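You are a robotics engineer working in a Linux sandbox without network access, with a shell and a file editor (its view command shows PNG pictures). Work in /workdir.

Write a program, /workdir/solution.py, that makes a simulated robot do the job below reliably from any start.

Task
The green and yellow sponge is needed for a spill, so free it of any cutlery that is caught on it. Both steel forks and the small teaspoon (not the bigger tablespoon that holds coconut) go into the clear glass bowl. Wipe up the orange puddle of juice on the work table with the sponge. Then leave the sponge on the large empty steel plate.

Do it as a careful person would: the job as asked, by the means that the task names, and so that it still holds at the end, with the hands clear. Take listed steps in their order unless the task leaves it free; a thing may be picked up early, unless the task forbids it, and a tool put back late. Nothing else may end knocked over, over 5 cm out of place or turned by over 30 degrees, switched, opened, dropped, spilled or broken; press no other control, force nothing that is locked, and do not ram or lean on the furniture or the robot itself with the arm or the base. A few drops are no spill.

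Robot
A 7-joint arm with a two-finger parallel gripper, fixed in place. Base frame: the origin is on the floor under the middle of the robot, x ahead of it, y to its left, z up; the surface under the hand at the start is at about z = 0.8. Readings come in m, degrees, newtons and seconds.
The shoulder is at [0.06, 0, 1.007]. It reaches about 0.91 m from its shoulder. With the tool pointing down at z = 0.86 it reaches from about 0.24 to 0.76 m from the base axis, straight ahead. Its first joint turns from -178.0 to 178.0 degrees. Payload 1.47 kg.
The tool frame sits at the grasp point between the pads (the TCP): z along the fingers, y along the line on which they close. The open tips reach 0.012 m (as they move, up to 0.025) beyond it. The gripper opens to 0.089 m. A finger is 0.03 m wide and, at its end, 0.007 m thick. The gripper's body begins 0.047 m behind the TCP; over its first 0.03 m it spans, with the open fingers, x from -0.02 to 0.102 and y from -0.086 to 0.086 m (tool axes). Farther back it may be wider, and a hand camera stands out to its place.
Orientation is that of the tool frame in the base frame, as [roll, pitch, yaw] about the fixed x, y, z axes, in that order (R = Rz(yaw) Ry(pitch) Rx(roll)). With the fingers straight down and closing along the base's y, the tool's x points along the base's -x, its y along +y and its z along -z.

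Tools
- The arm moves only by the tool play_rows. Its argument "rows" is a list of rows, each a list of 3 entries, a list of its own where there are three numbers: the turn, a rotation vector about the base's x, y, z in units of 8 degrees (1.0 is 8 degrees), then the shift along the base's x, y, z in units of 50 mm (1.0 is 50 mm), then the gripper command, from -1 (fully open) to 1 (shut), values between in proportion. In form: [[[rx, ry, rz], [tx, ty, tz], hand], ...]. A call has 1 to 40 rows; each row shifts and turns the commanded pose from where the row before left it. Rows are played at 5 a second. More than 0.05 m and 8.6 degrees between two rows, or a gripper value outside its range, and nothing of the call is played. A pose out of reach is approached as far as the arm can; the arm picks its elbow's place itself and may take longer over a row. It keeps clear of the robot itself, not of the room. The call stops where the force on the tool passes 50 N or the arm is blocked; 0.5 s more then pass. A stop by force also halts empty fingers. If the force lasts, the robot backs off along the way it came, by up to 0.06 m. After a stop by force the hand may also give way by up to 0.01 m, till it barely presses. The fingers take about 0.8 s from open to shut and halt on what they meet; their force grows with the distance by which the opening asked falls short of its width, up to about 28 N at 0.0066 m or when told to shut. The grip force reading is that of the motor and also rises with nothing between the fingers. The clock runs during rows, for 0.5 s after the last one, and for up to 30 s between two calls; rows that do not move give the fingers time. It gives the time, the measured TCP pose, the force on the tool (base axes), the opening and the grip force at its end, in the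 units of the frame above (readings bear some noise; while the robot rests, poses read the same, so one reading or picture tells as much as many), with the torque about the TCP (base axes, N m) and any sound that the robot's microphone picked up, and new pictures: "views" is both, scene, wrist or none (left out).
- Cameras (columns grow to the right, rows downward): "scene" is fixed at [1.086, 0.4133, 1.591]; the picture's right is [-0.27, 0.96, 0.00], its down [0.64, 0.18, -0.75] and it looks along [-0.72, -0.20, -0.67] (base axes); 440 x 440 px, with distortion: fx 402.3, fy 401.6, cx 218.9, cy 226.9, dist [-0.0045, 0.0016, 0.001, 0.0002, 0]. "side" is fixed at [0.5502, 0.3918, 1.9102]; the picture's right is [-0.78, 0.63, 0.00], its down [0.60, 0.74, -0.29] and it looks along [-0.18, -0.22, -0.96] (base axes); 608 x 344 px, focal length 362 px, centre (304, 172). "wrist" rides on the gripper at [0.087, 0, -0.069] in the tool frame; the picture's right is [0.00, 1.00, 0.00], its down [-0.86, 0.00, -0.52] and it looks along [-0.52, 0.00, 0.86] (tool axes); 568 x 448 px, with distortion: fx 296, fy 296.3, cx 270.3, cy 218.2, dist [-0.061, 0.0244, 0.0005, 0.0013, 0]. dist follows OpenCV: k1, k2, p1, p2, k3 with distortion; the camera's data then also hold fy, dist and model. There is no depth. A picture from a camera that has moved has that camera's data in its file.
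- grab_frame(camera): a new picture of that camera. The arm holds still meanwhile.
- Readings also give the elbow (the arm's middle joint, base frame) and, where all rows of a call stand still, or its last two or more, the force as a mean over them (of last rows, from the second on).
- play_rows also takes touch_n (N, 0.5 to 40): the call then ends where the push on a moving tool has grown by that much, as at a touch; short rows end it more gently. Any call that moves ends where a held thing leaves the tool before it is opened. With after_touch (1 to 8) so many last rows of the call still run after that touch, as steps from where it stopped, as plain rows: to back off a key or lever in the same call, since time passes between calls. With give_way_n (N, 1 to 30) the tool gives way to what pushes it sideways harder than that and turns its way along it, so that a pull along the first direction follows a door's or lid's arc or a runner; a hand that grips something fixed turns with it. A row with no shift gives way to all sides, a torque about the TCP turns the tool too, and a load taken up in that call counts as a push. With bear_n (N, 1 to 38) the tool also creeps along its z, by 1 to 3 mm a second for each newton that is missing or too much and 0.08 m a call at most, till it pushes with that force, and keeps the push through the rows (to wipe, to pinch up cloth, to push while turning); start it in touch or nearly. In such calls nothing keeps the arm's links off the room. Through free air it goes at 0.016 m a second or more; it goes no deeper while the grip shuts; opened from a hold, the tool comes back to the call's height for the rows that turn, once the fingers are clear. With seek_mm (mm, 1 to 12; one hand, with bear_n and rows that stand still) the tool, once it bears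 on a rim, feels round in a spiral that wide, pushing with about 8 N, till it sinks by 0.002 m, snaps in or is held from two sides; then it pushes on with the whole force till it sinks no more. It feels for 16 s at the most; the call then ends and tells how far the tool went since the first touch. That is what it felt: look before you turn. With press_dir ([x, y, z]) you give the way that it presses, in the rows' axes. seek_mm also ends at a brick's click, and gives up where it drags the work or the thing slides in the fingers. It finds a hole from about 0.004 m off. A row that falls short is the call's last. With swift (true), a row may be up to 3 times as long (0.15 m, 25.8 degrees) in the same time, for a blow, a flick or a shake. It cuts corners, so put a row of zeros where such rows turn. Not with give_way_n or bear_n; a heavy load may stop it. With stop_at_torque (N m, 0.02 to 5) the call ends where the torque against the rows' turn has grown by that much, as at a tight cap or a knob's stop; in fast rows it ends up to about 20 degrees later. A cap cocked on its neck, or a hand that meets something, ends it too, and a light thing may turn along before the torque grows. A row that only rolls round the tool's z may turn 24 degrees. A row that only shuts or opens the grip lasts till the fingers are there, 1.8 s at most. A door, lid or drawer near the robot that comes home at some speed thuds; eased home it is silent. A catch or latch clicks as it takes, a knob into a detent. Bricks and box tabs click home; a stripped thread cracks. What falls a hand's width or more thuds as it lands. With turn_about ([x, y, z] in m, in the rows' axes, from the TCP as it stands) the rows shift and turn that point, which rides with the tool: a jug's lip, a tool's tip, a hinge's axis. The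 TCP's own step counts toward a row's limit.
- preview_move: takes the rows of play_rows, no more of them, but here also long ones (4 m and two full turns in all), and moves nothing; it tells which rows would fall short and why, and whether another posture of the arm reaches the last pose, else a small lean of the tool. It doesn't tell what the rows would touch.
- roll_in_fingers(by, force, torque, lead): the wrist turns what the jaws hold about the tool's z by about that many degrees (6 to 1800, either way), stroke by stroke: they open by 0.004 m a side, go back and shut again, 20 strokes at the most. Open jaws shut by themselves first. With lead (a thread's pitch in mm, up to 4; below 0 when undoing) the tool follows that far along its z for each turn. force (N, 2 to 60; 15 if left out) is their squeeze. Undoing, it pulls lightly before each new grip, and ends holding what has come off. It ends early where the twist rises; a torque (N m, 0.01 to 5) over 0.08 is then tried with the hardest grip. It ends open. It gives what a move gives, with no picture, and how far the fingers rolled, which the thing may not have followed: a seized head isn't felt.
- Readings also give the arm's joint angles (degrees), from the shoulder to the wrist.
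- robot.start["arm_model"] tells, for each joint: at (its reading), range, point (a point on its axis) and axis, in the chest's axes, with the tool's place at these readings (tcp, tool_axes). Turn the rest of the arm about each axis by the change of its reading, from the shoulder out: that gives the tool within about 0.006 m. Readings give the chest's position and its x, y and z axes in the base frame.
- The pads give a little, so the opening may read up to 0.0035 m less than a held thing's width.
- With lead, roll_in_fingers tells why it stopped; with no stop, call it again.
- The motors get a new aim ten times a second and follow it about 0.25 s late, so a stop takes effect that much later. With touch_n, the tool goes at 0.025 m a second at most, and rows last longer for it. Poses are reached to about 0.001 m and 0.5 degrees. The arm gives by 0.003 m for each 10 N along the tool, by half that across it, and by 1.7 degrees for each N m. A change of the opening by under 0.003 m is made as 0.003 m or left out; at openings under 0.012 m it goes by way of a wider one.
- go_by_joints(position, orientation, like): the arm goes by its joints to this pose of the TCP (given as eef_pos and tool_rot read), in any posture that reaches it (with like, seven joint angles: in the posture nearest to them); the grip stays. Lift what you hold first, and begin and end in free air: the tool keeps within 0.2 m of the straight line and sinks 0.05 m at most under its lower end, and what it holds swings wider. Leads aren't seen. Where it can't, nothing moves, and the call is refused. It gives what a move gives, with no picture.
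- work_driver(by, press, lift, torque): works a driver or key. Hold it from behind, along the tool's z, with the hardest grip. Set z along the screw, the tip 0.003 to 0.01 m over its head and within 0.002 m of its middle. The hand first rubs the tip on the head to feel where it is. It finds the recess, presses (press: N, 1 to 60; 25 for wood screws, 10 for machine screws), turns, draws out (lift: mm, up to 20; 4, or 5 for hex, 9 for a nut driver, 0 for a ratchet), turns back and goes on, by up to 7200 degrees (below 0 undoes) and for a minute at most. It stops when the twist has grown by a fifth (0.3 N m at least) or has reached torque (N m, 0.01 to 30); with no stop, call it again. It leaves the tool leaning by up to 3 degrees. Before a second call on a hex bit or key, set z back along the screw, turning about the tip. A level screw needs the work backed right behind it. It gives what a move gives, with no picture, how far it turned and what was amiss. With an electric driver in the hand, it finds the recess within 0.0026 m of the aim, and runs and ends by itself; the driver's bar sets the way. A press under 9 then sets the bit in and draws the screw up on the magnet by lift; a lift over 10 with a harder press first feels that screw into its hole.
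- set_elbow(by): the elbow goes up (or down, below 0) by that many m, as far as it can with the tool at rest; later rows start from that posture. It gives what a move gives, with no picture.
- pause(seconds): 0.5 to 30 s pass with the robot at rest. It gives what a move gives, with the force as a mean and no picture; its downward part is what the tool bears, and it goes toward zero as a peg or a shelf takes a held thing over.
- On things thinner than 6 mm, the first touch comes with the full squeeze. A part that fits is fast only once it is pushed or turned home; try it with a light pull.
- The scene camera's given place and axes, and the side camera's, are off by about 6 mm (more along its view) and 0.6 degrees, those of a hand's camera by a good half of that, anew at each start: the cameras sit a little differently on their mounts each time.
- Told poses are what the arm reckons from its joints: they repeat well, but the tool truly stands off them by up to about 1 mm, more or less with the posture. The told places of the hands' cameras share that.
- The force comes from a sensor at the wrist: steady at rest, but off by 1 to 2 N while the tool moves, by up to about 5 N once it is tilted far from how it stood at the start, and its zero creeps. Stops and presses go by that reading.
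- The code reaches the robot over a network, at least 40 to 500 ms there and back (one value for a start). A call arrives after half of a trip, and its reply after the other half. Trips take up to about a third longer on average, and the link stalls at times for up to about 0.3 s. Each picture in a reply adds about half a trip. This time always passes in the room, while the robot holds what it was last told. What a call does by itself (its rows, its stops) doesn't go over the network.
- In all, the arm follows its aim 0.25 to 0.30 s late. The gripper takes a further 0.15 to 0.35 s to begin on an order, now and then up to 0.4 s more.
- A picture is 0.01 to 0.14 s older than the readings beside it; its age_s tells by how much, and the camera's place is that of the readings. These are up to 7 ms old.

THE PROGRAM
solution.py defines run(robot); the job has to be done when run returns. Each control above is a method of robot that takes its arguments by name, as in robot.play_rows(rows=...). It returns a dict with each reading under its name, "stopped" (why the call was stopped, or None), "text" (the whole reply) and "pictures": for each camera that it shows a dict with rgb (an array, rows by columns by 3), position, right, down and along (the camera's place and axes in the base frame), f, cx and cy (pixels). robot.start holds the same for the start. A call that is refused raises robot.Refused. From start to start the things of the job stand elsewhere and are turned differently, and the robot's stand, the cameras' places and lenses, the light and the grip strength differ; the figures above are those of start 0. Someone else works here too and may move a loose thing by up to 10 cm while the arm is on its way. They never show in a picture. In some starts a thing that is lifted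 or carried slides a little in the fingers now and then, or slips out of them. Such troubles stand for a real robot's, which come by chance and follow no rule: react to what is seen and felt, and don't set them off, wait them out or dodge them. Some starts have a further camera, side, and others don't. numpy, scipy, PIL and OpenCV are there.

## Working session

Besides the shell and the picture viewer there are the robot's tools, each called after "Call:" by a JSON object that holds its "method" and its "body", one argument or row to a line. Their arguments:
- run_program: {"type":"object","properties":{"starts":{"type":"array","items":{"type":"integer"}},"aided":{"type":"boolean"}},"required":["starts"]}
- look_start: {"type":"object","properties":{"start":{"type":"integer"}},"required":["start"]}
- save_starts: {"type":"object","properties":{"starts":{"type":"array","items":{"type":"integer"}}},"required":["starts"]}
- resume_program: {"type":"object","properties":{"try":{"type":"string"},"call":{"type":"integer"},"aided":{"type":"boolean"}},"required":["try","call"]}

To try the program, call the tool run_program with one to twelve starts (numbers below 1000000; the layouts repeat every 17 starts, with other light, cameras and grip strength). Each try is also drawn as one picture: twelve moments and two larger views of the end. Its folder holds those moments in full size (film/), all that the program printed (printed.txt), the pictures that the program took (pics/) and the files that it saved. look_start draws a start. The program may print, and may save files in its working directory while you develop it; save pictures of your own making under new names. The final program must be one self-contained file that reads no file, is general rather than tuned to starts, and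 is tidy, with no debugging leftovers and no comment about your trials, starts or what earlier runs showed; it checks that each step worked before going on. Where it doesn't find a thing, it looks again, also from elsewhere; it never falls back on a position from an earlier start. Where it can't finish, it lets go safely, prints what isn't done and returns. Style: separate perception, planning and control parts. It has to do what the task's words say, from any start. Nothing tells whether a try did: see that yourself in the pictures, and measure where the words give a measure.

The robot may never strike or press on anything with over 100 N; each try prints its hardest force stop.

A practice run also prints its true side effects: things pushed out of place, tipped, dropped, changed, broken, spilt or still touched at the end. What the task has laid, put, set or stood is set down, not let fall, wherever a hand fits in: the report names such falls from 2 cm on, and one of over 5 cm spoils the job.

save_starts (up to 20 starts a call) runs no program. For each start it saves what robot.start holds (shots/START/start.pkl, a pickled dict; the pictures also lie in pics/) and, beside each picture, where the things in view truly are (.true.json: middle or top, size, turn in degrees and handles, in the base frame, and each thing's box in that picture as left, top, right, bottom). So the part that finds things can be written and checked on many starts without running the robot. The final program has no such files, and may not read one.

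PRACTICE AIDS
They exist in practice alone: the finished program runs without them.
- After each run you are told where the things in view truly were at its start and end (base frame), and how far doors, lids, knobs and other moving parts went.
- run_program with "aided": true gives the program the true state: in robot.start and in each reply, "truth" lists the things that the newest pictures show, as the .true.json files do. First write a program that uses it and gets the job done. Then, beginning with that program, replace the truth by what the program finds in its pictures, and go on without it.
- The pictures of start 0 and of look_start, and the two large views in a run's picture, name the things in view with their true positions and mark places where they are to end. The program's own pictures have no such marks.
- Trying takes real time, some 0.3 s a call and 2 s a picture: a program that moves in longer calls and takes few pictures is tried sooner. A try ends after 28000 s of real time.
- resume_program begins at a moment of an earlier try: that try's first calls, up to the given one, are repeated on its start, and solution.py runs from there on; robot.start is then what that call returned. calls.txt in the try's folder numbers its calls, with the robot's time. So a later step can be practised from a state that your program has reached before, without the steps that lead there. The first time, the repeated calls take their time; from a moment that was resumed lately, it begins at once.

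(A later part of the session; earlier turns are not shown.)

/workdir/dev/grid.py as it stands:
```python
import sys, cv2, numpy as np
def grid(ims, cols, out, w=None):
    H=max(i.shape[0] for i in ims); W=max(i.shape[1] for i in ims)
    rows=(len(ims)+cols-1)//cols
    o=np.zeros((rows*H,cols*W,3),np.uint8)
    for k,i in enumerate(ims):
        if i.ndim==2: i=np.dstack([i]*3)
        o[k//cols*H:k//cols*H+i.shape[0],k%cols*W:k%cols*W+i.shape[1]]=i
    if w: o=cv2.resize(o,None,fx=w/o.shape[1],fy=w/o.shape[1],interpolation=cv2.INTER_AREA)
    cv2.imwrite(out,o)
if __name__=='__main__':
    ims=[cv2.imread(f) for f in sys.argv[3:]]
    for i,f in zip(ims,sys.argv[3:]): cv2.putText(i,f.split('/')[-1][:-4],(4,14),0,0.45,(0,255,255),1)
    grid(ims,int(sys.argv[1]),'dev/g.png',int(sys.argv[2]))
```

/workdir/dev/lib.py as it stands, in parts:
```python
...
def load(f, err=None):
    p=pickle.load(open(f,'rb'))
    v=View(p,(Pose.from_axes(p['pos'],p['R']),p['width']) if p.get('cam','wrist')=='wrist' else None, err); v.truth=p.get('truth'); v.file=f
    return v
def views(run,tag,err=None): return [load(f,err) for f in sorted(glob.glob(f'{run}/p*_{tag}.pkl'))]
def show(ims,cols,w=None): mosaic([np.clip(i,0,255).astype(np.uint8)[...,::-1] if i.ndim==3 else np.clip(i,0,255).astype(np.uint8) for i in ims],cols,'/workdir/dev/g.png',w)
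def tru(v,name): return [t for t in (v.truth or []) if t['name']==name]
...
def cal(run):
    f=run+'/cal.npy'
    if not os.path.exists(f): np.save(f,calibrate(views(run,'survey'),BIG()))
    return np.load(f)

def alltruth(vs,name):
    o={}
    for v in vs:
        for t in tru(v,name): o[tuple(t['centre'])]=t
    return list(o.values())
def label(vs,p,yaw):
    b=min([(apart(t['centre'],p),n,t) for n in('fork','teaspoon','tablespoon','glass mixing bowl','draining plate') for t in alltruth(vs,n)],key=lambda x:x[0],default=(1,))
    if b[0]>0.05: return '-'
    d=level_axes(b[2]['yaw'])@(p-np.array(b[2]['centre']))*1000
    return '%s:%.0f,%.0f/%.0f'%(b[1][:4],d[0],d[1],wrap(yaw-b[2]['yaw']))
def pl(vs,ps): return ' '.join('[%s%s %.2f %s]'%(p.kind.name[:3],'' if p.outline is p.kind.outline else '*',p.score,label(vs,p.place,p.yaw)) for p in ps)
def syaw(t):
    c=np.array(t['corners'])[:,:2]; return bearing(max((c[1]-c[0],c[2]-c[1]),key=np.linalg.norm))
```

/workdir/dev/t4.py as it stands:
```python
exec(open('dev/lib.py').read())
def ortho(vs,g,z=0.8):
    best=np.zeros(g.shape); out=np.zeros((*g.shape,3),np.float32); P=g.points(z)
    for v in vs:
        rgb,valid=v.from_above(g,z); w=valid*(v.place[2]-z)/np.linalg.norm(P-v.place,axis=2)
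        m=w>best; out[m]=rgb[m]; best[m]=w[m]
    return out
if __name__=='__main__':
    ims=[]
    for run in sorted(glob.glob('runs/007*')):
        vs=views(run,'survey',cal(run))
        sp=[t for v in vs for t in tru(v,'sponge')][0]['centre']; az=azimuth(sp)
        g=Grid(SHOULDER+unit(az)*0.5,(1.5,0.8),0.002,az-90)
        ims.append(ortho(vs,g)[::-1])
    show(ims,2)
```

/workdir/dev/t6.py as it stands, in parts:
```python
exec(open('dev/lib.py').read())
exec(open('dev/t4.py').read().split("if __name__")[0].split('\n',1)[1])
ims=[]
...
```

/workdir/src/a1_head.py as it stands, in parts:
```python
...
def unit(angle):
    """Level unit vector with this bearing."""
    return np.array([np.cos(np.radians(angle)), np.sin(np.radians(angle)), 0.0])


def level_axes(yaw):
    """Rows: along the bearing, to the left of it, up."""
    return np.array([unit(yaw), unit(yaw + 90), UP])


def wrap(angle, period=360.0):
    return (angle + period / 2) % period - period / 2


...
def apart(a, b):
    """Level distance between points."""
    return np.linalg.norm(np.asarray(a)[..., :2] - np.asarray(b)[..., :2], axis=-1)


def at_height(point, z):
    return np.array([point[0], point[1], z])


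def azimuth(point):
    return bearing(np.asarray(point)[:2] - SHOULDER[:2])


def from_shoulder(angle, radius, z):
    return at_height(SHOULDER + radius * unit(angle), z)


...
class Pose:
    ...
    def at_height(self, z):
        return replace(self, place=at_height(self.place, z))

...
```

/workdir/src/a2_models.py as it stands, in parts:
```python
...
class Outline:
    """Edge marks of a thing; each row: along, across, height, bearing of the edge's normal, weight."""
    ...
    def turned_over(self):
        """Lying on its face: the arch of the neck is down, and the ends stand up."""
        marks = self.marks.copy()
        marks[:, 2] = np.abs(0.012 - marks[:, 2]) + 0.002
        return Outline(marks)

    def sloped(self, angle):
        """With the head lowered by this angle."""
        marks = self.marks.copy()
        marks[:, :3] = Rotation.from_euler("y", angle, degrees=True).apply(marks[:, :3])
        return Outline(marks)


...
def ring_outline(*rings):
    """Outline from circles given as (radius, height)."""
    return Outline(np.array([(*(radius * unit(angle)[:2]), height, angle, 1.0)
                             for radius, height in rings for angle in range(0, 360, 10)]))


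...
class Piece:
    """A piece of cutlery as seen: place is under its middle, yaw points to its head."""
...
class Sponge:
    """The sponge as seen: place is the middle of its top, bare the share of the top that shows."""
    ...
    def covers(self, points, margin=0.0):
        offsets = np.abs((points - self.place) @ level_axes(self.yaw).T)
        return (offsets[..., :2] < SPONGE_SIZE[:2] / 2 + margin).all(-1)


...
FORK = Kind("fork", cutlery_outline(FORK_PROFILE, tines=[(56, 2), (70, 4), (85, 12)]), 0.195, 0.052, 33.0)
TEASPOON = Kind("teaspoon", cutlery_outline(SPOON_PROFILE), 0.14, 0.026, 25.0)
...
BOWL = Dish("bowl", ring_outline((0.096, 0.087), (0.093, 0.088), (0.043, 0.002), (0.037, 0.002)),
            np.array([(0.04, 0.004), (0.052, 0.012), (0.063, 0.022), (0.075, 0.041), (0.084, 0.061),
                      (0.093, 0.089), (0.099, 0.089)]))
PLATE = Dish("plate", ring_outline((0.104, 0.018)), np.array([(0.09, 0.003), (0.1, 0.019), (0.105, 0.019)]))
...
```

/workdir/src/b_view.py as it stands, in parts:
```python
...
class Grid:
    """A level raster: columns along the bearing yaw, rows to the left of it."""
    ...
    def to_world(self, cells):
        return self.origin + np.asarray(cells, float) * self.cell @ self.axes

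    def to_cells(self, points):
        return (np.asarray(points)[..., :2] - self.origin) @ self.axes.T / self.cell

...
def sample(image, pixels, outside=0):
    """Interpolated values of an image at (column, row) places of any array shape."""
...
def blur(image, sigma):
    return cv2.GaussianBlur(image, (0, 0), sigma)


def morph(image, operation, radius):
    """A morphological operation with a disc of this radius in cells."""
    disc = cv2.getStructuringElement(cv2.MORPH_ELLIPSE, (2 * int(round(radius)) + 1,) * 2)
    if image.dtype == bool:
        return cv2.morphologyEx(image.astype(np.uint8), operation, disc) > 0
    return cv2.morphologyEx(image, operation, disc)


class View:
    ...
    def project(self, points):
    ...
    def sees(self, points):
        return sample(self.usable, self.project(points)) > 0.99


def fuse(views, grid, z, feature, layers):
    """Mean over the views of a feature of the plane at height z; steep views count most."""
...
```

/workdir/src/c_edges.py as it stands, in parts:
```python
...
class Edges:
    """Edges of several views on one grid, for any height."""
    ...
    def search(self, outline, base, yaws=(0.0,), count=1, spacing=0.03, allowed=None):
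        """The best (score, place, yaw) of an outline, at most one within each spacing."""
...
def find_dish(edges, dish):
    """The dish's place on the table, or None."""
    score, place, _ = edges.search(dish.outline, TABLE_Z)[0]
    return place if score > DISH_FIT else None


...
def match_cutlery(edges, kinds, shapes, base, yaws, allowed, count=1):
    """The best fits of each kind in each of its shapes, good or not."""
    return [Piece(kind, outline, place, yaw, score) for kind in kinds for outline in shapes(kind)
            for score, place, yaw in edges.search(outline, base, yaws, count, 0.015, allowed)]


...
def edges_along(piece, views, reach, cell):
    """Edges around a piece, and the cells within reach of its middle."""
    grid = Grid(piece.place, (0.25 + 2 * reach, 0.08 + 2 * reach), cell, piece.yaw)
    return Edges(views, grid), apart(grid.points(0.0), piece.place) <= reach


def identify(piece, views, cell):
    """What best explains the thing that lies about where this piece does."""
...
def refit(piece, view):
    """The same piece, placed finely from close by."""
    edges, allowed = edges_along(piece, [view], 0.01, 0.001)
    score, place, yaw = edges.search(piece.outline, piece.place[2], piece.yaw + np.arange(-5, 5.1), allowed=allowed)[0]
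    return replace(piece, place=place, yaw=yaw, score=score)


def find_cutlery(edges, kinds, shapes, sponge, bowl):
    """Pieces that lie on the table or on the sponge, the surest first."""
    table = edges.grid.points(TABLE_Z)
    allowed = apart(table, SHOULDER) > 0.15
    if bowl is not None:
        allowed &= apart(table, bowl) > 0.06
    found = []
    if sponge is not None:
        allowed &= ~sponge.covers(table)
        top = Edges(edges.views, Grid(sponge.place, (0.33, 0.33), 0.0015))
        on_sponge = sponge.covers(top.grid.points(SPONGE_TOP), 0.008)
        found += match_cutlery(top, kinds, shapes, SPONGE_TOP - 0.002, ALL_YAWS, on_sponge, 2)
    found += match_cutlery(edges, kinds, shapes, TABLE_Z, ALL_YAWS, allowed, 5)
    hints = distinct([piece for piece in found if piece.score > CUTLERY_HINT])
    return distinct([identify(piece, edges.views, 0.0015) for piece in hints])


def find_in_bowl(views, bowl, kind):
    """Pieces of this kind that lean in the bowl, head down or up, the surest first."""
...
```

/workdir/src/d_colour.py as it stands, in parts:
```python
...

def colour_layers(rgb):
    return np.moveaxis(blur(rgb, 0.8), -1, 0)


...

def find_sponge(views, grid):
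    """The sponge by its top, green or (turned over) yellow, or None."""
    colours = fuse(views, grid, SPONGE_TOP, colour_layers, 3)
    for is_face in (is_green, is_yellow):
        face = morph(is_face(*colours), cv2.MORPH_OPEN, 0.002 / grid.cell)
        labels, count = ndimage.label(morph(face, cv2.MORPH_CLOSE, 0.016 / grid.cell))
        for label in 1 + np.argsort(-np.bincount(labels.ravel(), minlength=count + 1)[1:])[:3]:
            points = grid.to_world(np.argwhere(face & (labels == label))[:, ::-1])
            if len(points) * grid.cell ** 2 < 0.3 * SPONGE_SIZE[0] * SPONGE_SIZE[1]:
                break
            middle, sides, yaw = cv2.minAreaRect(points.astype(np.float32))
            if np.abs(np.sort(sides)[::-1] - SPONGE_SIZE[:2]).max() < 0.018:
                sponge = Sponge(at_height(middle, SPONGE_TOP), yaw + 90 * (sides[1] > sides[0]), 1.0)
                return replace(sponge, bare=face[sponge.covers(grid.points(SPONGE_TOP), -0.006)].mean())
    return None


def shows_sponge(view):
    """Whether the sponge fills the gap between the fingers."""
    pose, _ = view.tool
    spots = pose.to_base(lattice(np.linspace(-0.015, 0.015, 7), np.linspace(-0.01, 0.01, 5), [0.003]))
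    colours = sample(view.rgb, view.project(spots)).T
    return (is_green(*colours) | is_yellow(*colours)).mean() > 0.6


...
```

```bash
cd /workdir; python3 - <<'E'
s=open('src/d_colour.py').read()
a=s.index("def find_sponge"); b=s.index("def shows_sponge")
s=s[:a]+'''def find_sponge(views, grid):
    """The sponge by its top, green or (turned over) yellow, or None."""
    for is_face in (is_green, is_yellow):
        face = is_face(*fuse(views, grid, SPONGE_TOP, colour_layers, 3)).astype(np.float32)
        near = Grid(grid.to_world(cv2.minMaxLoc(blur(face, 0.02 / grid.cell))[3]), (0.16, 0.16), 0.001)
        face = is_face(*fuse(views, near, SPONGE_TOP, colour_layers, 3)).astype(np.float32)
        points, fits = near.points(SPONGE_TOP), []
        for yaw in range(0, 180, 2):
            model = Sponge(points[80, 80], yaw, 1.0)
            top, surround = model.covers(points[20:-20, 20:-20]), model.covers(points[20:-20, 20:-20], 0.008)
            _, score, _, cell = cv2.minMaxLoc(cv2.filter2D(face, -1, (2.0 * top - surround) / top.sum(),
                                                           borderType=cv2.BORDER_CONSTANT))
            fits.append((score, yaw, cell))
        score, yaw, cell = max(fits)
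        if score > SPONGE_FIT:
            sponge = Sponge(at_height(near.to_world(cell), SPONGE_TOP), yaw, 1.0)
            return replace(sponge, bare=face[sponge.covers(points, -0.006)].mean())
    return None


'''+s[b:]
s=s.replace('''def colour_layers''','''SPONGE_FIT = 0.35


def colour_layers''')
open('src/d_colour.py','w').write(s)
E
cat > dev/t8.py <<'E'
exec(open('dev/lib.py').read())
exec(open('dev/t4.py').read().split("if __name__")[0].split('\n',1)[1])
ims=[]
for run in sorted(glob.glob('runs/007*'))[2:]:
    err=cal(run); vs=views(run,'survey',err); t=time.time()
    T=alltruth(vs,'sponge')[0]; az=azimuth(T['centre'])
    g=Grid(from_shoulder(az,0.52,0),(0.85,1.5),0.002,az); E=Edges(vs,g)
    b=find_dish(E,BOWL); s=find_sponge(vs,g)
    for p in find_cutlery(E,(FORK,TEASPOON),face_up,s,b):
        if label(vs,p.place,0)=='-' and p.score>0.38:
            gg=Grid(p.place,(0.26,0.13),0.001,p.yaw); im=ortho(vs,gg,p.place[2]+0.006)
            for c in gg.to_cells(p.points): cv2.circle(im,tuple(c.round().astype(int)),1,(255,0,0),-1)
            cv2.putText(im,'%.2f %.2f'%(p.score,p.place[2]),(2,14),0,0.5,(255,255,0)); ims.append(im)
show(ims,4)
for run in sorted(glob.glob('runs/007*')):
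    err=cal(run); vs=views(run,'survey',err)
    T=alltruth(vs,'sponge')[0]; az=azimuth(T['centre'])
    g=Grid(from_shoulder(az,0.52,0),(0.85,1.5),0.002,az); o=[]
    for V in (vs,views(run,'sphover',err)[-1:],views(run,'spnear',err)[-1:]):
        T=alltruth(V,'sponge')[0]; t=time.time(); s=find_sponge(V,g)
        o.append((((s.place-T['centre'])*1000).round()[:2].tolist(),round(wrap(s.yaw-syaw(T),180)),round(float(s.bare),2)))
    print(o,round(time.time()-t,1),[shows_sponge(views(run,tag,err)[-1]) for tag in('sphover','splift','wiped','plnear','end')])
E
python3 dev/t8.py | sed 's/np.//g'
```

```text
[([-12.0, -5.0], -1, 0.74), ([-2.0, 1.0], 0, 1.0), ([-2.0, 2.0], 0, 1.0)] 0.5 [False_, True_, True_, True_, False_]
[([-10.0, -5.0], 1, 0.75), ([-2.0, 1.0], 0, 1.0), ([-3.0, 1.0], 0, 1.0)] 0.4 [False_, True_, True_, True_, False_]
[([-9.0, -5.0], -1, 0.72), ([-2.0, 5.0], -1, 1.0), ([-4.0, 5.0], -1, 1.0)] 0.5 [False_, True_, True_, True_, False_]
[([-10.0, -4.0], 1, 0.78), ([-0.0, 2.0], 0, 1.0), ([-0.0, 3.0], 0, 1.0)] 0.5 [False_, True_, True_, True_, False_]
[([-11.0, 4.0], 0, 0.72), ([0.0, 1.0], -2, 1.0), ([0.0, 2.0], 2, 1.0)] 0.5 [False_, True_, True_, True_, False_]
[([-12.0, 3.0], 0, 0.71), ([2.0, 1.0], -2, 1.0), ([2.0, 2.0], 0, 1.0)] 0.5 [False_, True_, True_, True_, False_]
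```

View /workdir/dev/g.png

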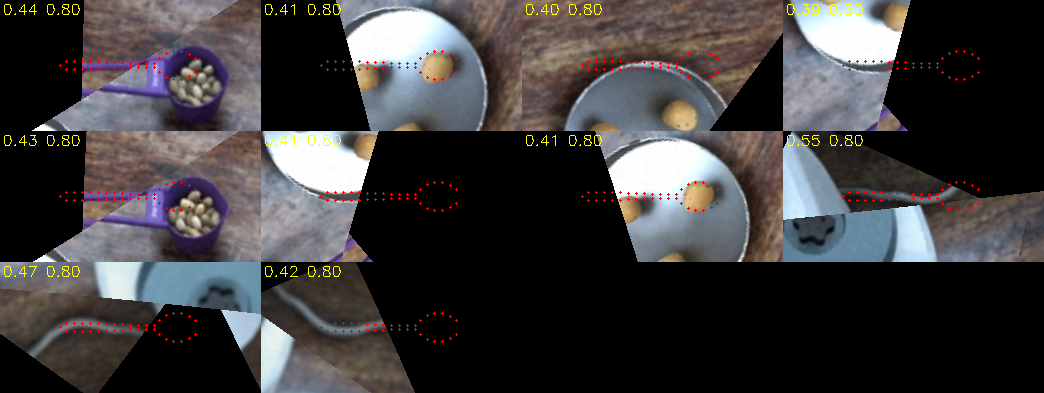

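```bash
cd /workdir; python3 - <<'E'
s=open('src/d_colour.py').read()
s=s.replace('''        points, fits = near.points(SPONGE_TOP), []
''','''        whole, points, fits = morph(face, cv2.MORPH_CLOSE, 14), near.points(SPONGE_TOP), []
''').replace("cv2.filter2D(face, -1,","cv2.filter2D(whole, -1,")
open('src/d_colour.py','w').write(s)
s=open('src/c_edges.py').read()
s=s.replace("allowed = apart(table, SHOULDER) > 0.15","allowed = (apart(table, SHOULDER) > 0.15) & (apart(table, SHOULDER) < 0.87)")
s=s.replace("sponge.covers(top.grid.points(SPONGE_TOP), 0.008)","sponge.covers(top.grid.points(SPONGE_TOP), 0.014)")
open('src/c_edges.py','w').write(s)
E
cat > dev/t9.py <<'E'
exec(open('dev/lib.py').read())
K={'fork':FORK,'teaspoon':TEASPOON}
for run in sorted(glob.glob('runs/007*')):
    err=cal(run); vs=views(run,'survey',err)
    T=alltruth(vs,'sponge')[0]; az=azimuth(T['centre'])
    g=Grid(from_shoulder(az,0.52,0),(0.85,1.5),0.002,az); s=find_sponge(vs,g); print(run,((s.place-T['centre'])*1000).round()[:2])
    line=''
    for f in sorted(glob.glob(run+'/p*.pkl')):
        tag=f.split('_')[-1][:-4]
        if tag not in('hover','near','low'): continue
        v=load(f,err); pose=v.tool[0]
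        if tag=='hover':
            print(line); 
            t=min([t for n in K for t in tru(v,n)],key=lambda t:apart(t['centre'],pose.place)); c=np.array(t['centre'])
            p=Piece(K[t['name']],K[t['name']].outline,at_height(pose.place-unit(pose.heading)*0.015+[0.003,0.003,0],0.83 if c[2]>0.825 else 0.8),pose.heading+182,1)
            p=identify(p,[v],0.001); line='   '+f[-14:-10]
        else: p=refit(p,v)
        line+=' '+pl([v],[p])
    print(line)
E
python3 dev/t9.py | grep -v '^$'
```

```text
runs/007_start1 [-5.  2.]
   p009 [for* 0.74 fork:0,-1/1] [for* 0.67 fork:-1,-1/1] [for* 0.50 fork:-1,-1/1]
   p019 [tea* 0.94 teas:-1,-0/2] [tea* 0.80 teas:-1,1/4] [tea* 0.59 teas:-2,1/4]
   p029 [tea* 0.15 -] [tea* 0.09 -] [tea* 0.15 -]
   p034 [tea 0.11 -] [tea 0.14 -] [tea 0.11 -]
   p039 [tea 0.09 -] [tea 0.07 -] [tea 0.04 -]
   p044 [tea* 0.11 -] [tea* 0.07 -] [tea* 0.06 -]
runs/007_start2 [-4.  1.]
   p009 [for 0.70 fork:-1,-1/1] [for 0.60 fork:2,-1/1] [for 0.49 fork:2,-1/1]
   p019 [tea* 1.04 teas:1,-0/0] [tea* 0.77 teas:-0,-0/2] [tea* 0.64 teas:1,0/2]
   p029 [for 0.79 fork:-1,0/-1] [for 0.51 fork:1,0/-1] [for 0.03 -]
   p034 [for* 0.76 fork:3,-1/1] [for* 0.57 fork:1,-0/-0] [for* 0.44 fork:0,-0/-0]
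runs/007_start3 [-1.  2.]
   p009 [for* 0.79 fork:-4,1/0] [for* 0.72 fork:-3,1/0] [for* 0.58 fork:-3,1/0]
   p019 [tea* 1.04 teas:-5,2/0] [tea* 0.80 teas:-5,2/0] [tea* 0.61 teas:2,2/2]
   p029 [for 0.80 fork:-3,4/1] [for 0.53 fork:-3,3/1] [for 0.56 fork:-7,3/-0]
runs/007_start6 [-3.  3.]
   p009 [for* 0.77 fork:1,0/0] [for* 0.62 fork:5,1/0] [for* 0.58 fork:1,1/0]
   p019 [tea* 1.03 teas:-1,1/2] [tea* 0.71 teas:-2,2/1] [tea* 0.69 teas:-1,2/2]
   p029 [for* 0.85 fork:4,2/-1] [for* -0.17 -] [for* -0.05 -] [for* -0.07 -]
runs/007_start8 [-0.  4.]
   p009 [for* 0.77 fork:3,-1/1] [for* 0.64 fork:-0,-1/1] [for* 0.54 fork:1,-1/1]
   p019 [tea* 0.98 teas:2,1/1] [tea* 0.78 teas:1,1/2] [tea* 0.61 teas:2,1/2]
   p029 [for* 0.85 fork:4,0/-1] [for* 0.74 fork:6,0/-1] [for* 0.55 fork:2,0/-1]
runs/007_start9 [-2.  3.]
   p009 [for* 0.72 fork:0,0/0] [for* 0.74 fork:0,0/0] [for* 0.63 fork:-1,0/0]
   p014 [tea 0.44 fork:-32,3/-4] [tea 0.40 fork:-33,4/-5] [tea 0.33 fork:-23,3/-5]
   p024 [tea 1.02 teas:-1,2/1] [tea 0.77 teas:0,3/1] [tea 0.81 teas:-1,2/2]
   p034 [for* 0.78 fork:3,2/0] [for* 0.71 fork:3,2/0] [for* 0.71 fork:4,2/0]
```

```bash
cd /workdir; cat > dev/t10.py <<'E'
exec(open('dev/lib.py').read())
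for run in sorted(glob.glob('runs/007*')):
    err=cal(run); line=run[-6:]
    for tag,dish,n in(('over',BOWL,'glass mixing bowl'),('placed',BOWL,'glass mixing bowl'),('plhover',PLATE,'draining plate'),('plnear',PLATE,'draining plate'),('end',PLATE,'draining plate')):
        line+=' |'+tag
        for v in views(run,tag,err):
            c=np.array(tru(v,n)[0]['centre']); E=Edges([v],Grid(c,(0.5,0.5),0.002)); r=E.search(dish.outline,0.8,count=2,spacing=0.015)
            line+=' %.2f/%.2f(%.0f)'%(r[0][0],r[1][0],1000*apart(r[0][1],c))
    print(line)
    for v in views(run,'left',err):
        c=at_height(tru(v,'glass mixing bowl')[0]['centre'],0.8); t=time.time()
        print('    ',pl([v],find_in_bowl([v],c,FORK)[:3]),pl([v],find_in_bowl([v],c,TEASPOON)[:3]),round(time.time()-t))
E
python3 dev/t10.py
```

```text
start1 |over 0.21/0.02(3) 0.40/0.03(2) |placed 0.19/0.05(3) 0.27/0.06(4) |plhover 0.19/0.10(4) |plnear 0.25/0.11(0) |end 0.62/0.11(4)
     [for* 0.30 fork:-5,-1/-2] [for* 0.19 glas:-2,21/-169] [for* 0.18 glas:-18,16/26] [tea* 0.34 fork:8,1/1] [tea* 0.33 glas:-3,31/-160] [tea* 0.32 glas:-22,22/35] 4
     [for* 0.21 fork:-1,-1/-3] [for* 0.18 glas:11,38/140] [for* 0.16 teas:-1,-0/0] [tea* 0.54 teas:-1,-0/0] [tea* 0.33 glas:-28,6/-43] [tea* 0.30 glas:-6,50/143] 4
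start2 |over 0.22/0.03(4) 0.37/0.05(2) 0.19/0.03(4) |placed 0.18/0.05(3) 0.23/0.04(2) 0.18/0.07(3) |plhover 0.25/0.09(3) |plnear 0.26/0.10(2) |end 0.66/0.10(4)
     [for* 0.39 fork:-8,-1/1] [for* 0.23 glas:21,-14/-139] [for* 0.19 glas:19,-12/-115] [tea* 0.35 glas:34,-11/-133] [tea* 0.35 glas:15,-27/26] [tea* 0.29 fork:11,-0/1] 5
     [for* 0.31 fork:-8,-1/-2] [for* 0.21 fork:4,-3/-17] [for* 0.18 glas:-4,3/5] [tea* 0.70 teas:-4,-1/0] [tea* 0.44 teas:5,-34/162] 5
     [for* 0.40 fork:-3,1/0] [for* 0.27 teas:-2,-2/-3] [for* 0.19 fork:-4,-3/-3] [tea* 0.50 fork:-5,0/0] [tea* 0.42 teas:-5,1/3] [tea* 0.31 glas:18,25/-43] 4
start3 |over 0.25/0.02(6) 0.40/0.04(4) 0.23/0.05(6) |placed 0.29/0.06(6) 0.24/0.07(4) 0.15/0.04(4) |plhover 0.28/0.13(6) |plnear 0.17/0.12(6) |end 0.58/0.10(4)
     [for* 0.36 fork:-10,4/-2] [for* 0.20 glas:-2,21/-169] [for* 0.17 glas:-19,15/29] [tea* 0.38 fork:-3,3/-2] [tea* 0.35 fork:6,-22/124] [tea* 0.34 glas:-2,30/-172] 5
     [for* 0.30 fork:-2,0/-3] [for* 0.20 teas:-0,2/0] [for* 0.18 teas:2,-33/-27] [tea* 0.63 teas:-2,2/0] [tea* 0.31 glas:-27,-22/137] [tea* 0.30 glas:-31,14/-151] 5
     [for* 0.23 fork:-7,1/1] [for* 0.22 fork:-5,-3/-2] [for* 0.22 teas:5,-5/-5] [tea* 0.39 fork:-9,-17/121] [tea* 0.39 fork:-9,-0/1] [tea* 0.32 teas:-5,-2/1] 5
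start6 |over 0.21/0.03(4) 0.37/0.02(4) 0.19/0.03(4) |placed 0.17/0.05(2) 0.24/0.06(4) 0.17/0.06(4) |plhover 0.22/0.12(4) |plnear 0.33/0.11(0) |end 0.60/0.09(0)
     [for* 0.48 fork:-10,-0/0] [for* 0.21 glas:13,-18/-152] [tea* 0.35 fork:-10,-0/0] [tea* 0.34 fork:-3,-5/99] [tea* 0.33 glas:19,-25/-152] 4
     [for* 0.36 fork:-3,-2/-3] [for* 0.26 teas:-2,0/2] [for* 0.20 teas:-4,-30/-28] [tea* 0.69 teas:-2,0/2] [tea* 0.40 fork:0,-4/-108] [tea* 0.36 teas:-1,-35/155] 5
     [for* 0.36 fork:-3,2/-1] [for* 0.23 teas:1,-2/-2] [for* 0.23 fork:-5,-3/-4] [tea* 0.46 teas:-5,-1/1] [tea* 0.36 fork:-7,-19/122] [tea* 0.35 glas:30,3/-71] 5
start8 |over 0.18/0.02(3) 0.38/0.04(2) 0.21/0.01(2) |placed 0.16/0.05(2) 0.23/0.03(3) 0.15/0.05(2) |plhover 0.22/0.10(2) |plnear 0.21/0.10(3) |end 0.54/0.10(4)
     [for* 0.37 fork:-6,-0/-1] [for* 0.21 glas:-4,22/-161] [for* 0.17 glas:-20,12/40] [tea* 0.35 glas:-23,21/40] [tea* 0.34 glas:-6,30/-167] [tea* 0.30 fork:11,0/-1] 4
     [for* 0.31 fork:-0,-2/-4] [for* 0.20 teas:-3,-35/-34] [for* 0.20 glas:1,-4/154] [tea* 0.53 teas:-1,0/-1] [tea* 0.33 teas:-7,-35/155] [tea* 0.31 fork:1,0/-115] 4
     [for* 0.39 fork:-3,0/0] [for* 0.23 glas:7,2/151] [for* 0.18 glas:-20,-12/115] [tea* 0.57 teas:-13,2/-3] [tea* 0.39 fork:-11,-1/-3] [tea* 0.31 glas:-27,-14/112] 4
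start9 |over 0.23/0.03(4) 0.37/0.08(4) 0.20/0.02(4) |placed 0.25/0.04(6) 0.26/0.07(4) 0.19/0.07(3) |plhover 0.38/0.12(4) |plnear 0.31/0.11(4) |end 0.54/0.11(2)
     [for* 0.32 fork:3,3/2] [for* 0.25 glas:24,6/-96] [for* 0.21 glas:20,-11/69] [tea* 0.38 fork:3,21/-121] [tea* 0.32 glas:35,8/-105] [tea* 0.28 glas:27,-12/60] 5
     [for* 0.29 fork:-3,1/0] [for* 0.20 teas:-11,-29/150] [for* 0.20 teas:1,2/0] [tea* 0.51 teas:-0,2/0] [tea* 0.41 fork:21,16/-177] [tea* 0.34 fork:6,11/63] 5
     [for* 0.29 fork:0,2/0] [for* 0.18 glas:8,23/-33] [for* 0.18 fork:-0,-1/-3] [tea* 0.35 fork:-8,2/6] [tea* 0.32 teas:-6,6/9] [tea* 0.31 fork:-6,11/6] 5
```

```bash
cd /workdir; python3 - <<'E'
s=open('src/a2_models.py').read()
a=s.index('        """Lying on its face'); b=s.index("    def sloped")
s=s[:a]+'''        """Lying on its face, so that what bulged down between its ends now bulges up."""
        ends = self.points[[self.points[:, 0].argmin(), self.points[:, 0].argmax()]]
        marks = self.marks.copy()
        marks[:, 2] = 0.002 + np.maximum(np.interp(marks[:, 0], ends[:, 0], ends[:, 2]) - marks[:, 2], 0)
        return Outline(marks)

'''+s[b:]
open('src/a2_models.py','w').write(s)
E
cat > dev/t11.py <<'E'
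exec(open('dev/lib.py').read())
exec(open('dev/t4.py').read().split("if __name__")[0].split('\n',1)[1])
run='runs/007_start9'; err=cal(run); ims=[]
for f in('p014_hover','p015_near'):
    v=load(f'{run}/{f}.pkl',err); t=min(tru(v,'fork'),key=lambda t:apart(t['centre'],v.tool[0].place)); print(t['centre'],t.get('tilt'),t['yaw'])
    p=Piece(FORK,FORK.outline,at_height(t['centre'],0.83),t['yaw'],1); E,al=edges_along(p,[v],0.02,0.001)
    r=match_cutlery(E,(FORK,TEASPOON),either_face,0.83,p.yaw+np.arange(-9,10),al); print(pl([v],r))
    ims.append(cv2.resize(ortho([v],E.grid,0.835),None,fx=3,fy=3))
show(ims,1)
# ring profiles
for n,tags in(('draining plate',('plhover','plnear','end')),('glass mixing bowl',('over','placed','left'))):
    acc=0;cnt=0; zs=np.arange(0.8,0.822,0.004) if 'plate' in n else np.array([0.8,0.804,0.88,0.884,0.888,0.892]); rs=np.arange(0.086,0.11,0.002) if 'plate' in n else np.r_[0.034:0.048:0.002,0.088:0.102:0.002]
    for run in sorted(glob.glob('runs/007*')):
        for tag in tags:
            v=views(run,tag,cal(run))[0]; c=np.array(tru(v,n)[0]['centre']); E=Edges([v],Grid(c,(0.25,0.25),0.002))
            c=E.search((PLATE if 'plate' in n else BOWL).outline,0.8)[0][1]; cell=tuple(E.grid.to_cells(c).round().astype(int)[::-1])
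            acc=acc+np.array([[E.fit(ring_outline((r,z-0.8)),0.8,0)[cell] for r in rs] for z in zs]); cnt+=1
    print(n,(rs*1000).round()); print((acc/cnt*100).round().astype(int))
E
python3 dev/t11.py
```

```text
[0.401, 0.008, 0.833] 137 -124.0
[for 0.11 fork:1,1/-5] [for* 0.02 fork:4,2/-4] [tea 0.45 fork:-10,2/-5] [tea* 0.38 fork:-4,2/-5]
[0.401, 0.008, 0.833] 137 -124.0
[for 0.11 fork:3,1/-6] [for* 0.06 fork:-16,3/1] [tea 0.37 fork:-19,3/-4] [tea* 0.36 fork:3,2/-3]
draining plate [ 86.  88.  90.  92.  94.  96.  98. 100. 102. 104. 106. 108. 110.]
[[-122 -121 -105  -64  -21   11   10  -10  -22  -14   -6  -18  -28]
 [-120 -113  -90  -38   -2   16    2  -21  -20  -11  -15  -21  -20]
 [-113  -99  -65  -18    6   10  -13  -22  -19  -19  -11   -7  -10]
 [-101  -79  -46   -9    8   -2  -27  -23  -20  -10    5    8  -11]
 [ -85  -63  -35   -4    2  -17  -32  -18  -11   11   21    1  -34]
 [ -73  -52  -27   -9   -9  -24  -19   -6    6   37    4  -34  -57]]
glass mixing bowl [ 34.  36.  38.  40.  42.  44.  46.  88.  90.  92.  94.  96.  98. 100.]
[[ -4   7  10   2  11  14   1 -45 -46 -49 -46 -43 -41 -35]
 [ -2  12  11   1  10  17  -2 -46 -48 -49 -45 -42 -39 -31]
 [-11  -4  -1  -1  -1   0  -8 -15   7   7  16  34  37  34]
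 [-11  -4  -1  -1  -1   1  -7   4  14   9  29  42  38  22]
 [-11  -4  -2  -1  -1   1  -6  17  14  21  43  42  28   2]
 [-10  -5  -2  -1  -1   1  -5  22  15  39  46  29   9 -23]]
```

View /workdir/dev/g.png

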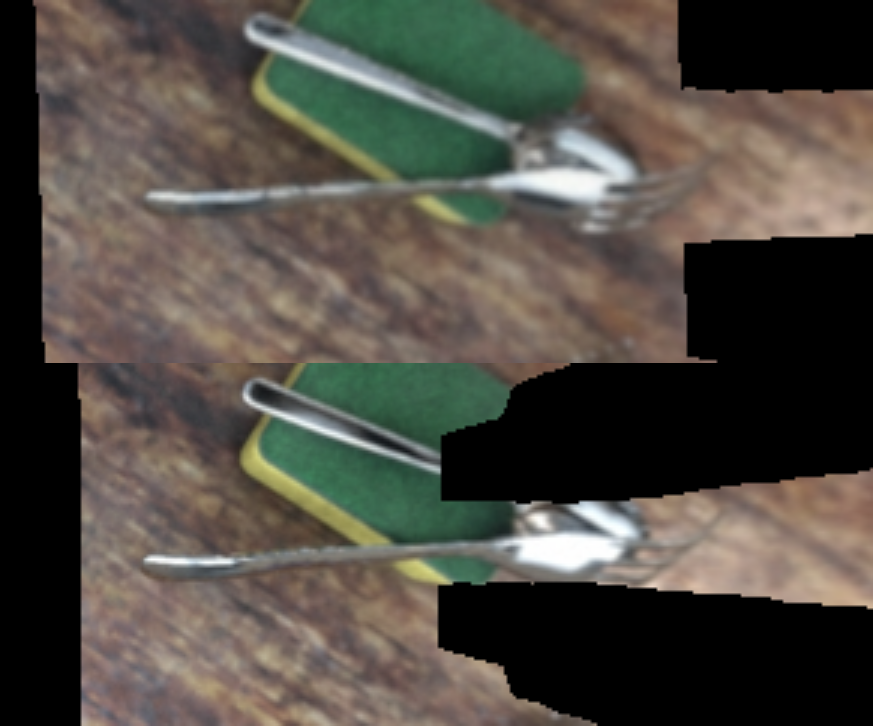

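```bash
cd /workdir; cat > dev/fitprof.py <<'E'
exec(open('dev/lib.py').read())
def prep(v):
    c=blur(v.rgb@OPPONENT_COLOURS.T,0.7); dx=cv2.Sobel(c,cv2.CV_32F,1,0,ksize=1); dy=cv2.Sobel(c,cv2.CV_32F,0,1,ksize=1)
    v.dx,v.dy=dx,dy; v.us=cv2.blur(np.sqrt((dx*dx+dy*dy).sum(2)),(31,31))*0.7+2
    v.rgb=None
def marks(s,w,h):
    ss=np.arange(s[0]+1,s[-1]-1,2.0); W=np.interp(ss,s,w); H=np.interp(ss,s,h); dW=np.gradient(W,ss)
    P=np.vstack([np.c_[ss,W,H],np.c_[ss,-W,H]])/1000; T=np.vstack([np.c_[ss*0+1,dW,ss*0],np.c_[ss*0+1,-dW,ss*0]])
    P=np.vstack([P,[[s[0]/1000,y/1000,h[0]/1000] for y in(-1,0,1)]]); T=np.vstack([T,[[0,1,0]]*3])
    return P,T
def score(inst,P,T,d):
    R=level_axes(inst['yaw']+d[2]); X=inst['c']+[d[0]/1000,d[1]/1000,d[3]/1000]+P@R; TT=T@R; tot=0
    for v in inst['vs']:
        a=v.project(X); t=v.project(X+TT*0.001)-a; t/=np.linalg.norm(t,axis=1,keepdims=True)
        g=np.linalg.norm(sample(v.dx,a)*-t[:,1:]+sample(v.dy,a)*t[:,:1],axis=1); u=sample(v.us,a)+1e-3
        tot+=(((g-u)/(g+u))*(sample(v.usable,a)>0.99)).sum()
    return tot
for name,prof in(('fork',FORK_PROFILE),('teaspoon',SPOON_PROFILE)):
    insts=[]
    for run in sorted(glob.glob('runs/007*'))[:5]:
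        err=cal(run); V=[load(f,err) for f in sorted(glob.glob(run+'/p*.pkl'))[:31] if f.split('_')[-1][:-4] in('survey','hover','near','low')]
        for v in V: prep(v)
        for t in alltruth(V[:8],name):
            vs=[v for v in V if any(np.linalg.norm(np.subtract(u['centre'],t['centre']))<0.0011 and abs(u['yaw']-t['yaw'])<1 for u in tru(v,name)) and v.sees(np.array([t['centre']]))[0]]
            if len(vs)>=4 and not any(apart(i['c'],t['centre'])<0.003 and i['run']==run for i in insts): insts.append(dict(run=run,c=at_height(t['centre'],0.8 if t['centre'][2]<0.82 else 0.83),yaw=t['yaw'],vs=vs,d=np.zeros(4)))
    s=np.array([-97.5,-95,-88,-75,-60,-45,-25,-5,8,16,22,28,36,46,58,70,85,97.5]) if name=='fork' else np.array([-70,-68,-62,-52,-40,-25,-10,5,18,25,31,39,48,57,65,70.])
    w=np.interp(s,prof[:,0],prof[:,1]); h=np.interp(s,prof[:,0],prof[:,2])
    for it in range(4):
        P,T=marks(s,w,h)
        for i in insts:
            for k in([0,1,2]+([3] if i['c'][2]>0.81 and name=='fork' else []))*2:
                c=[i['d']+np.eye(4)[k]*x for x in(0,-1.5,-1,-.5,.5,1,1.5)]; i['d']=max(c,key=lambda d:score(i,P,T,d))
        for k in range(len(s)):
            for arr,steps in((h,(0,-3,-1.5,1.5,3) if it<2 else(0,-1,1)),(w,(0,-.5,.5) if 0<k<len(s)-(name!='fork') else(0,))):
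                def f(x):
                    arr[k]+=x; P,T=marks(s,w,h); arr[k]-=x; return sum(score(i,P,T,i['d']) for i in insts)
                if len(steps)>1: arr[k]+=max(steps,key=f)
    print(name,len(insts),[(float(a),round(float(b),1),round(float(c),1)) for a,b,c in zip(s,w,h)]); print([i['d'].tolist() for i in insts])
E
time python3 dev/fitprof.py
```

```text
fork 10 [(-97.5, 0.0, 2.0), (-95.0, 5.3, 2.0), (-88.0, 5.8, 2.0), (-75.0, 5.3, 2.0), (-60.0, 5.0, 3.2), (-45.0, 5.1, 5.2), (-25.0, 3.8, 8.0), (-5.0, 2.9, 9.9), (8.0, 2.6, 10.7), (16.0, 3.2, 10.5), (22.0, 5.2, 9.8), (28.0, 7.5, 9.0), (36.0, 11.0, 6.5), (46.0, 12.7, 3.0), (58.0, 12.0, -1.0), (70.0, 12.0, 2.5), (85.0, 11.5, 9.0), (97.5, 11.0, 19.5)]
[[-1.0, 0.0, 1.0, -3.0], [1.0, 0.5, -0.5, 0.0], [-0.5, -0.5, 1.0, -3.0], [-1.0, 0.0, -0.5, 0.0], [1.5, 0.0, 1.0, -3.0], [2.0, -0.5, 1.0, 0.0], [1.0, 0.0, 1.0, -4.0], [1.5, 0.5, 0.0, 0.0], [-0.5, 0.0, 1.0, -3.5], [0.5, 0.0, -0.5, 0.0]]
teaspoon 5 [(-70.0, 0.0, 5.0), (-68.0, 4.3, 3.0), (-62.0, 4.7, 5.0), (-52.0, 3.7, 1.0), (-40.0, 3.8, 2.1), (-25.0, 2.8, 3.5), (-10.0, 3.3, 9.9), (5.0, 2.3, 11.7), (18.0, 2.6, 11.2), (25.0, 4.0, 12.5), (31.0, 10.0, 9.5), (39.0, 13.5, 7.0), (48.0, 13.0, 6.0), (57.0, 10.5, 5.5), (65.0, 6.5, 10.0), (70.0, 0.0, 10.5)]
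[[0.0, 0.5, 1.0, 0.0], [-1.0, 0.0, 1.0, 0.0], [1.5, 1.5, 1.0, 0.0], [0.5, 1.5, 1.0, 0.0], [0.5, -0.5, 1.0, 0.0]]
real	0m19.256s
user	0m18.046s
sys	0m0.865s
```

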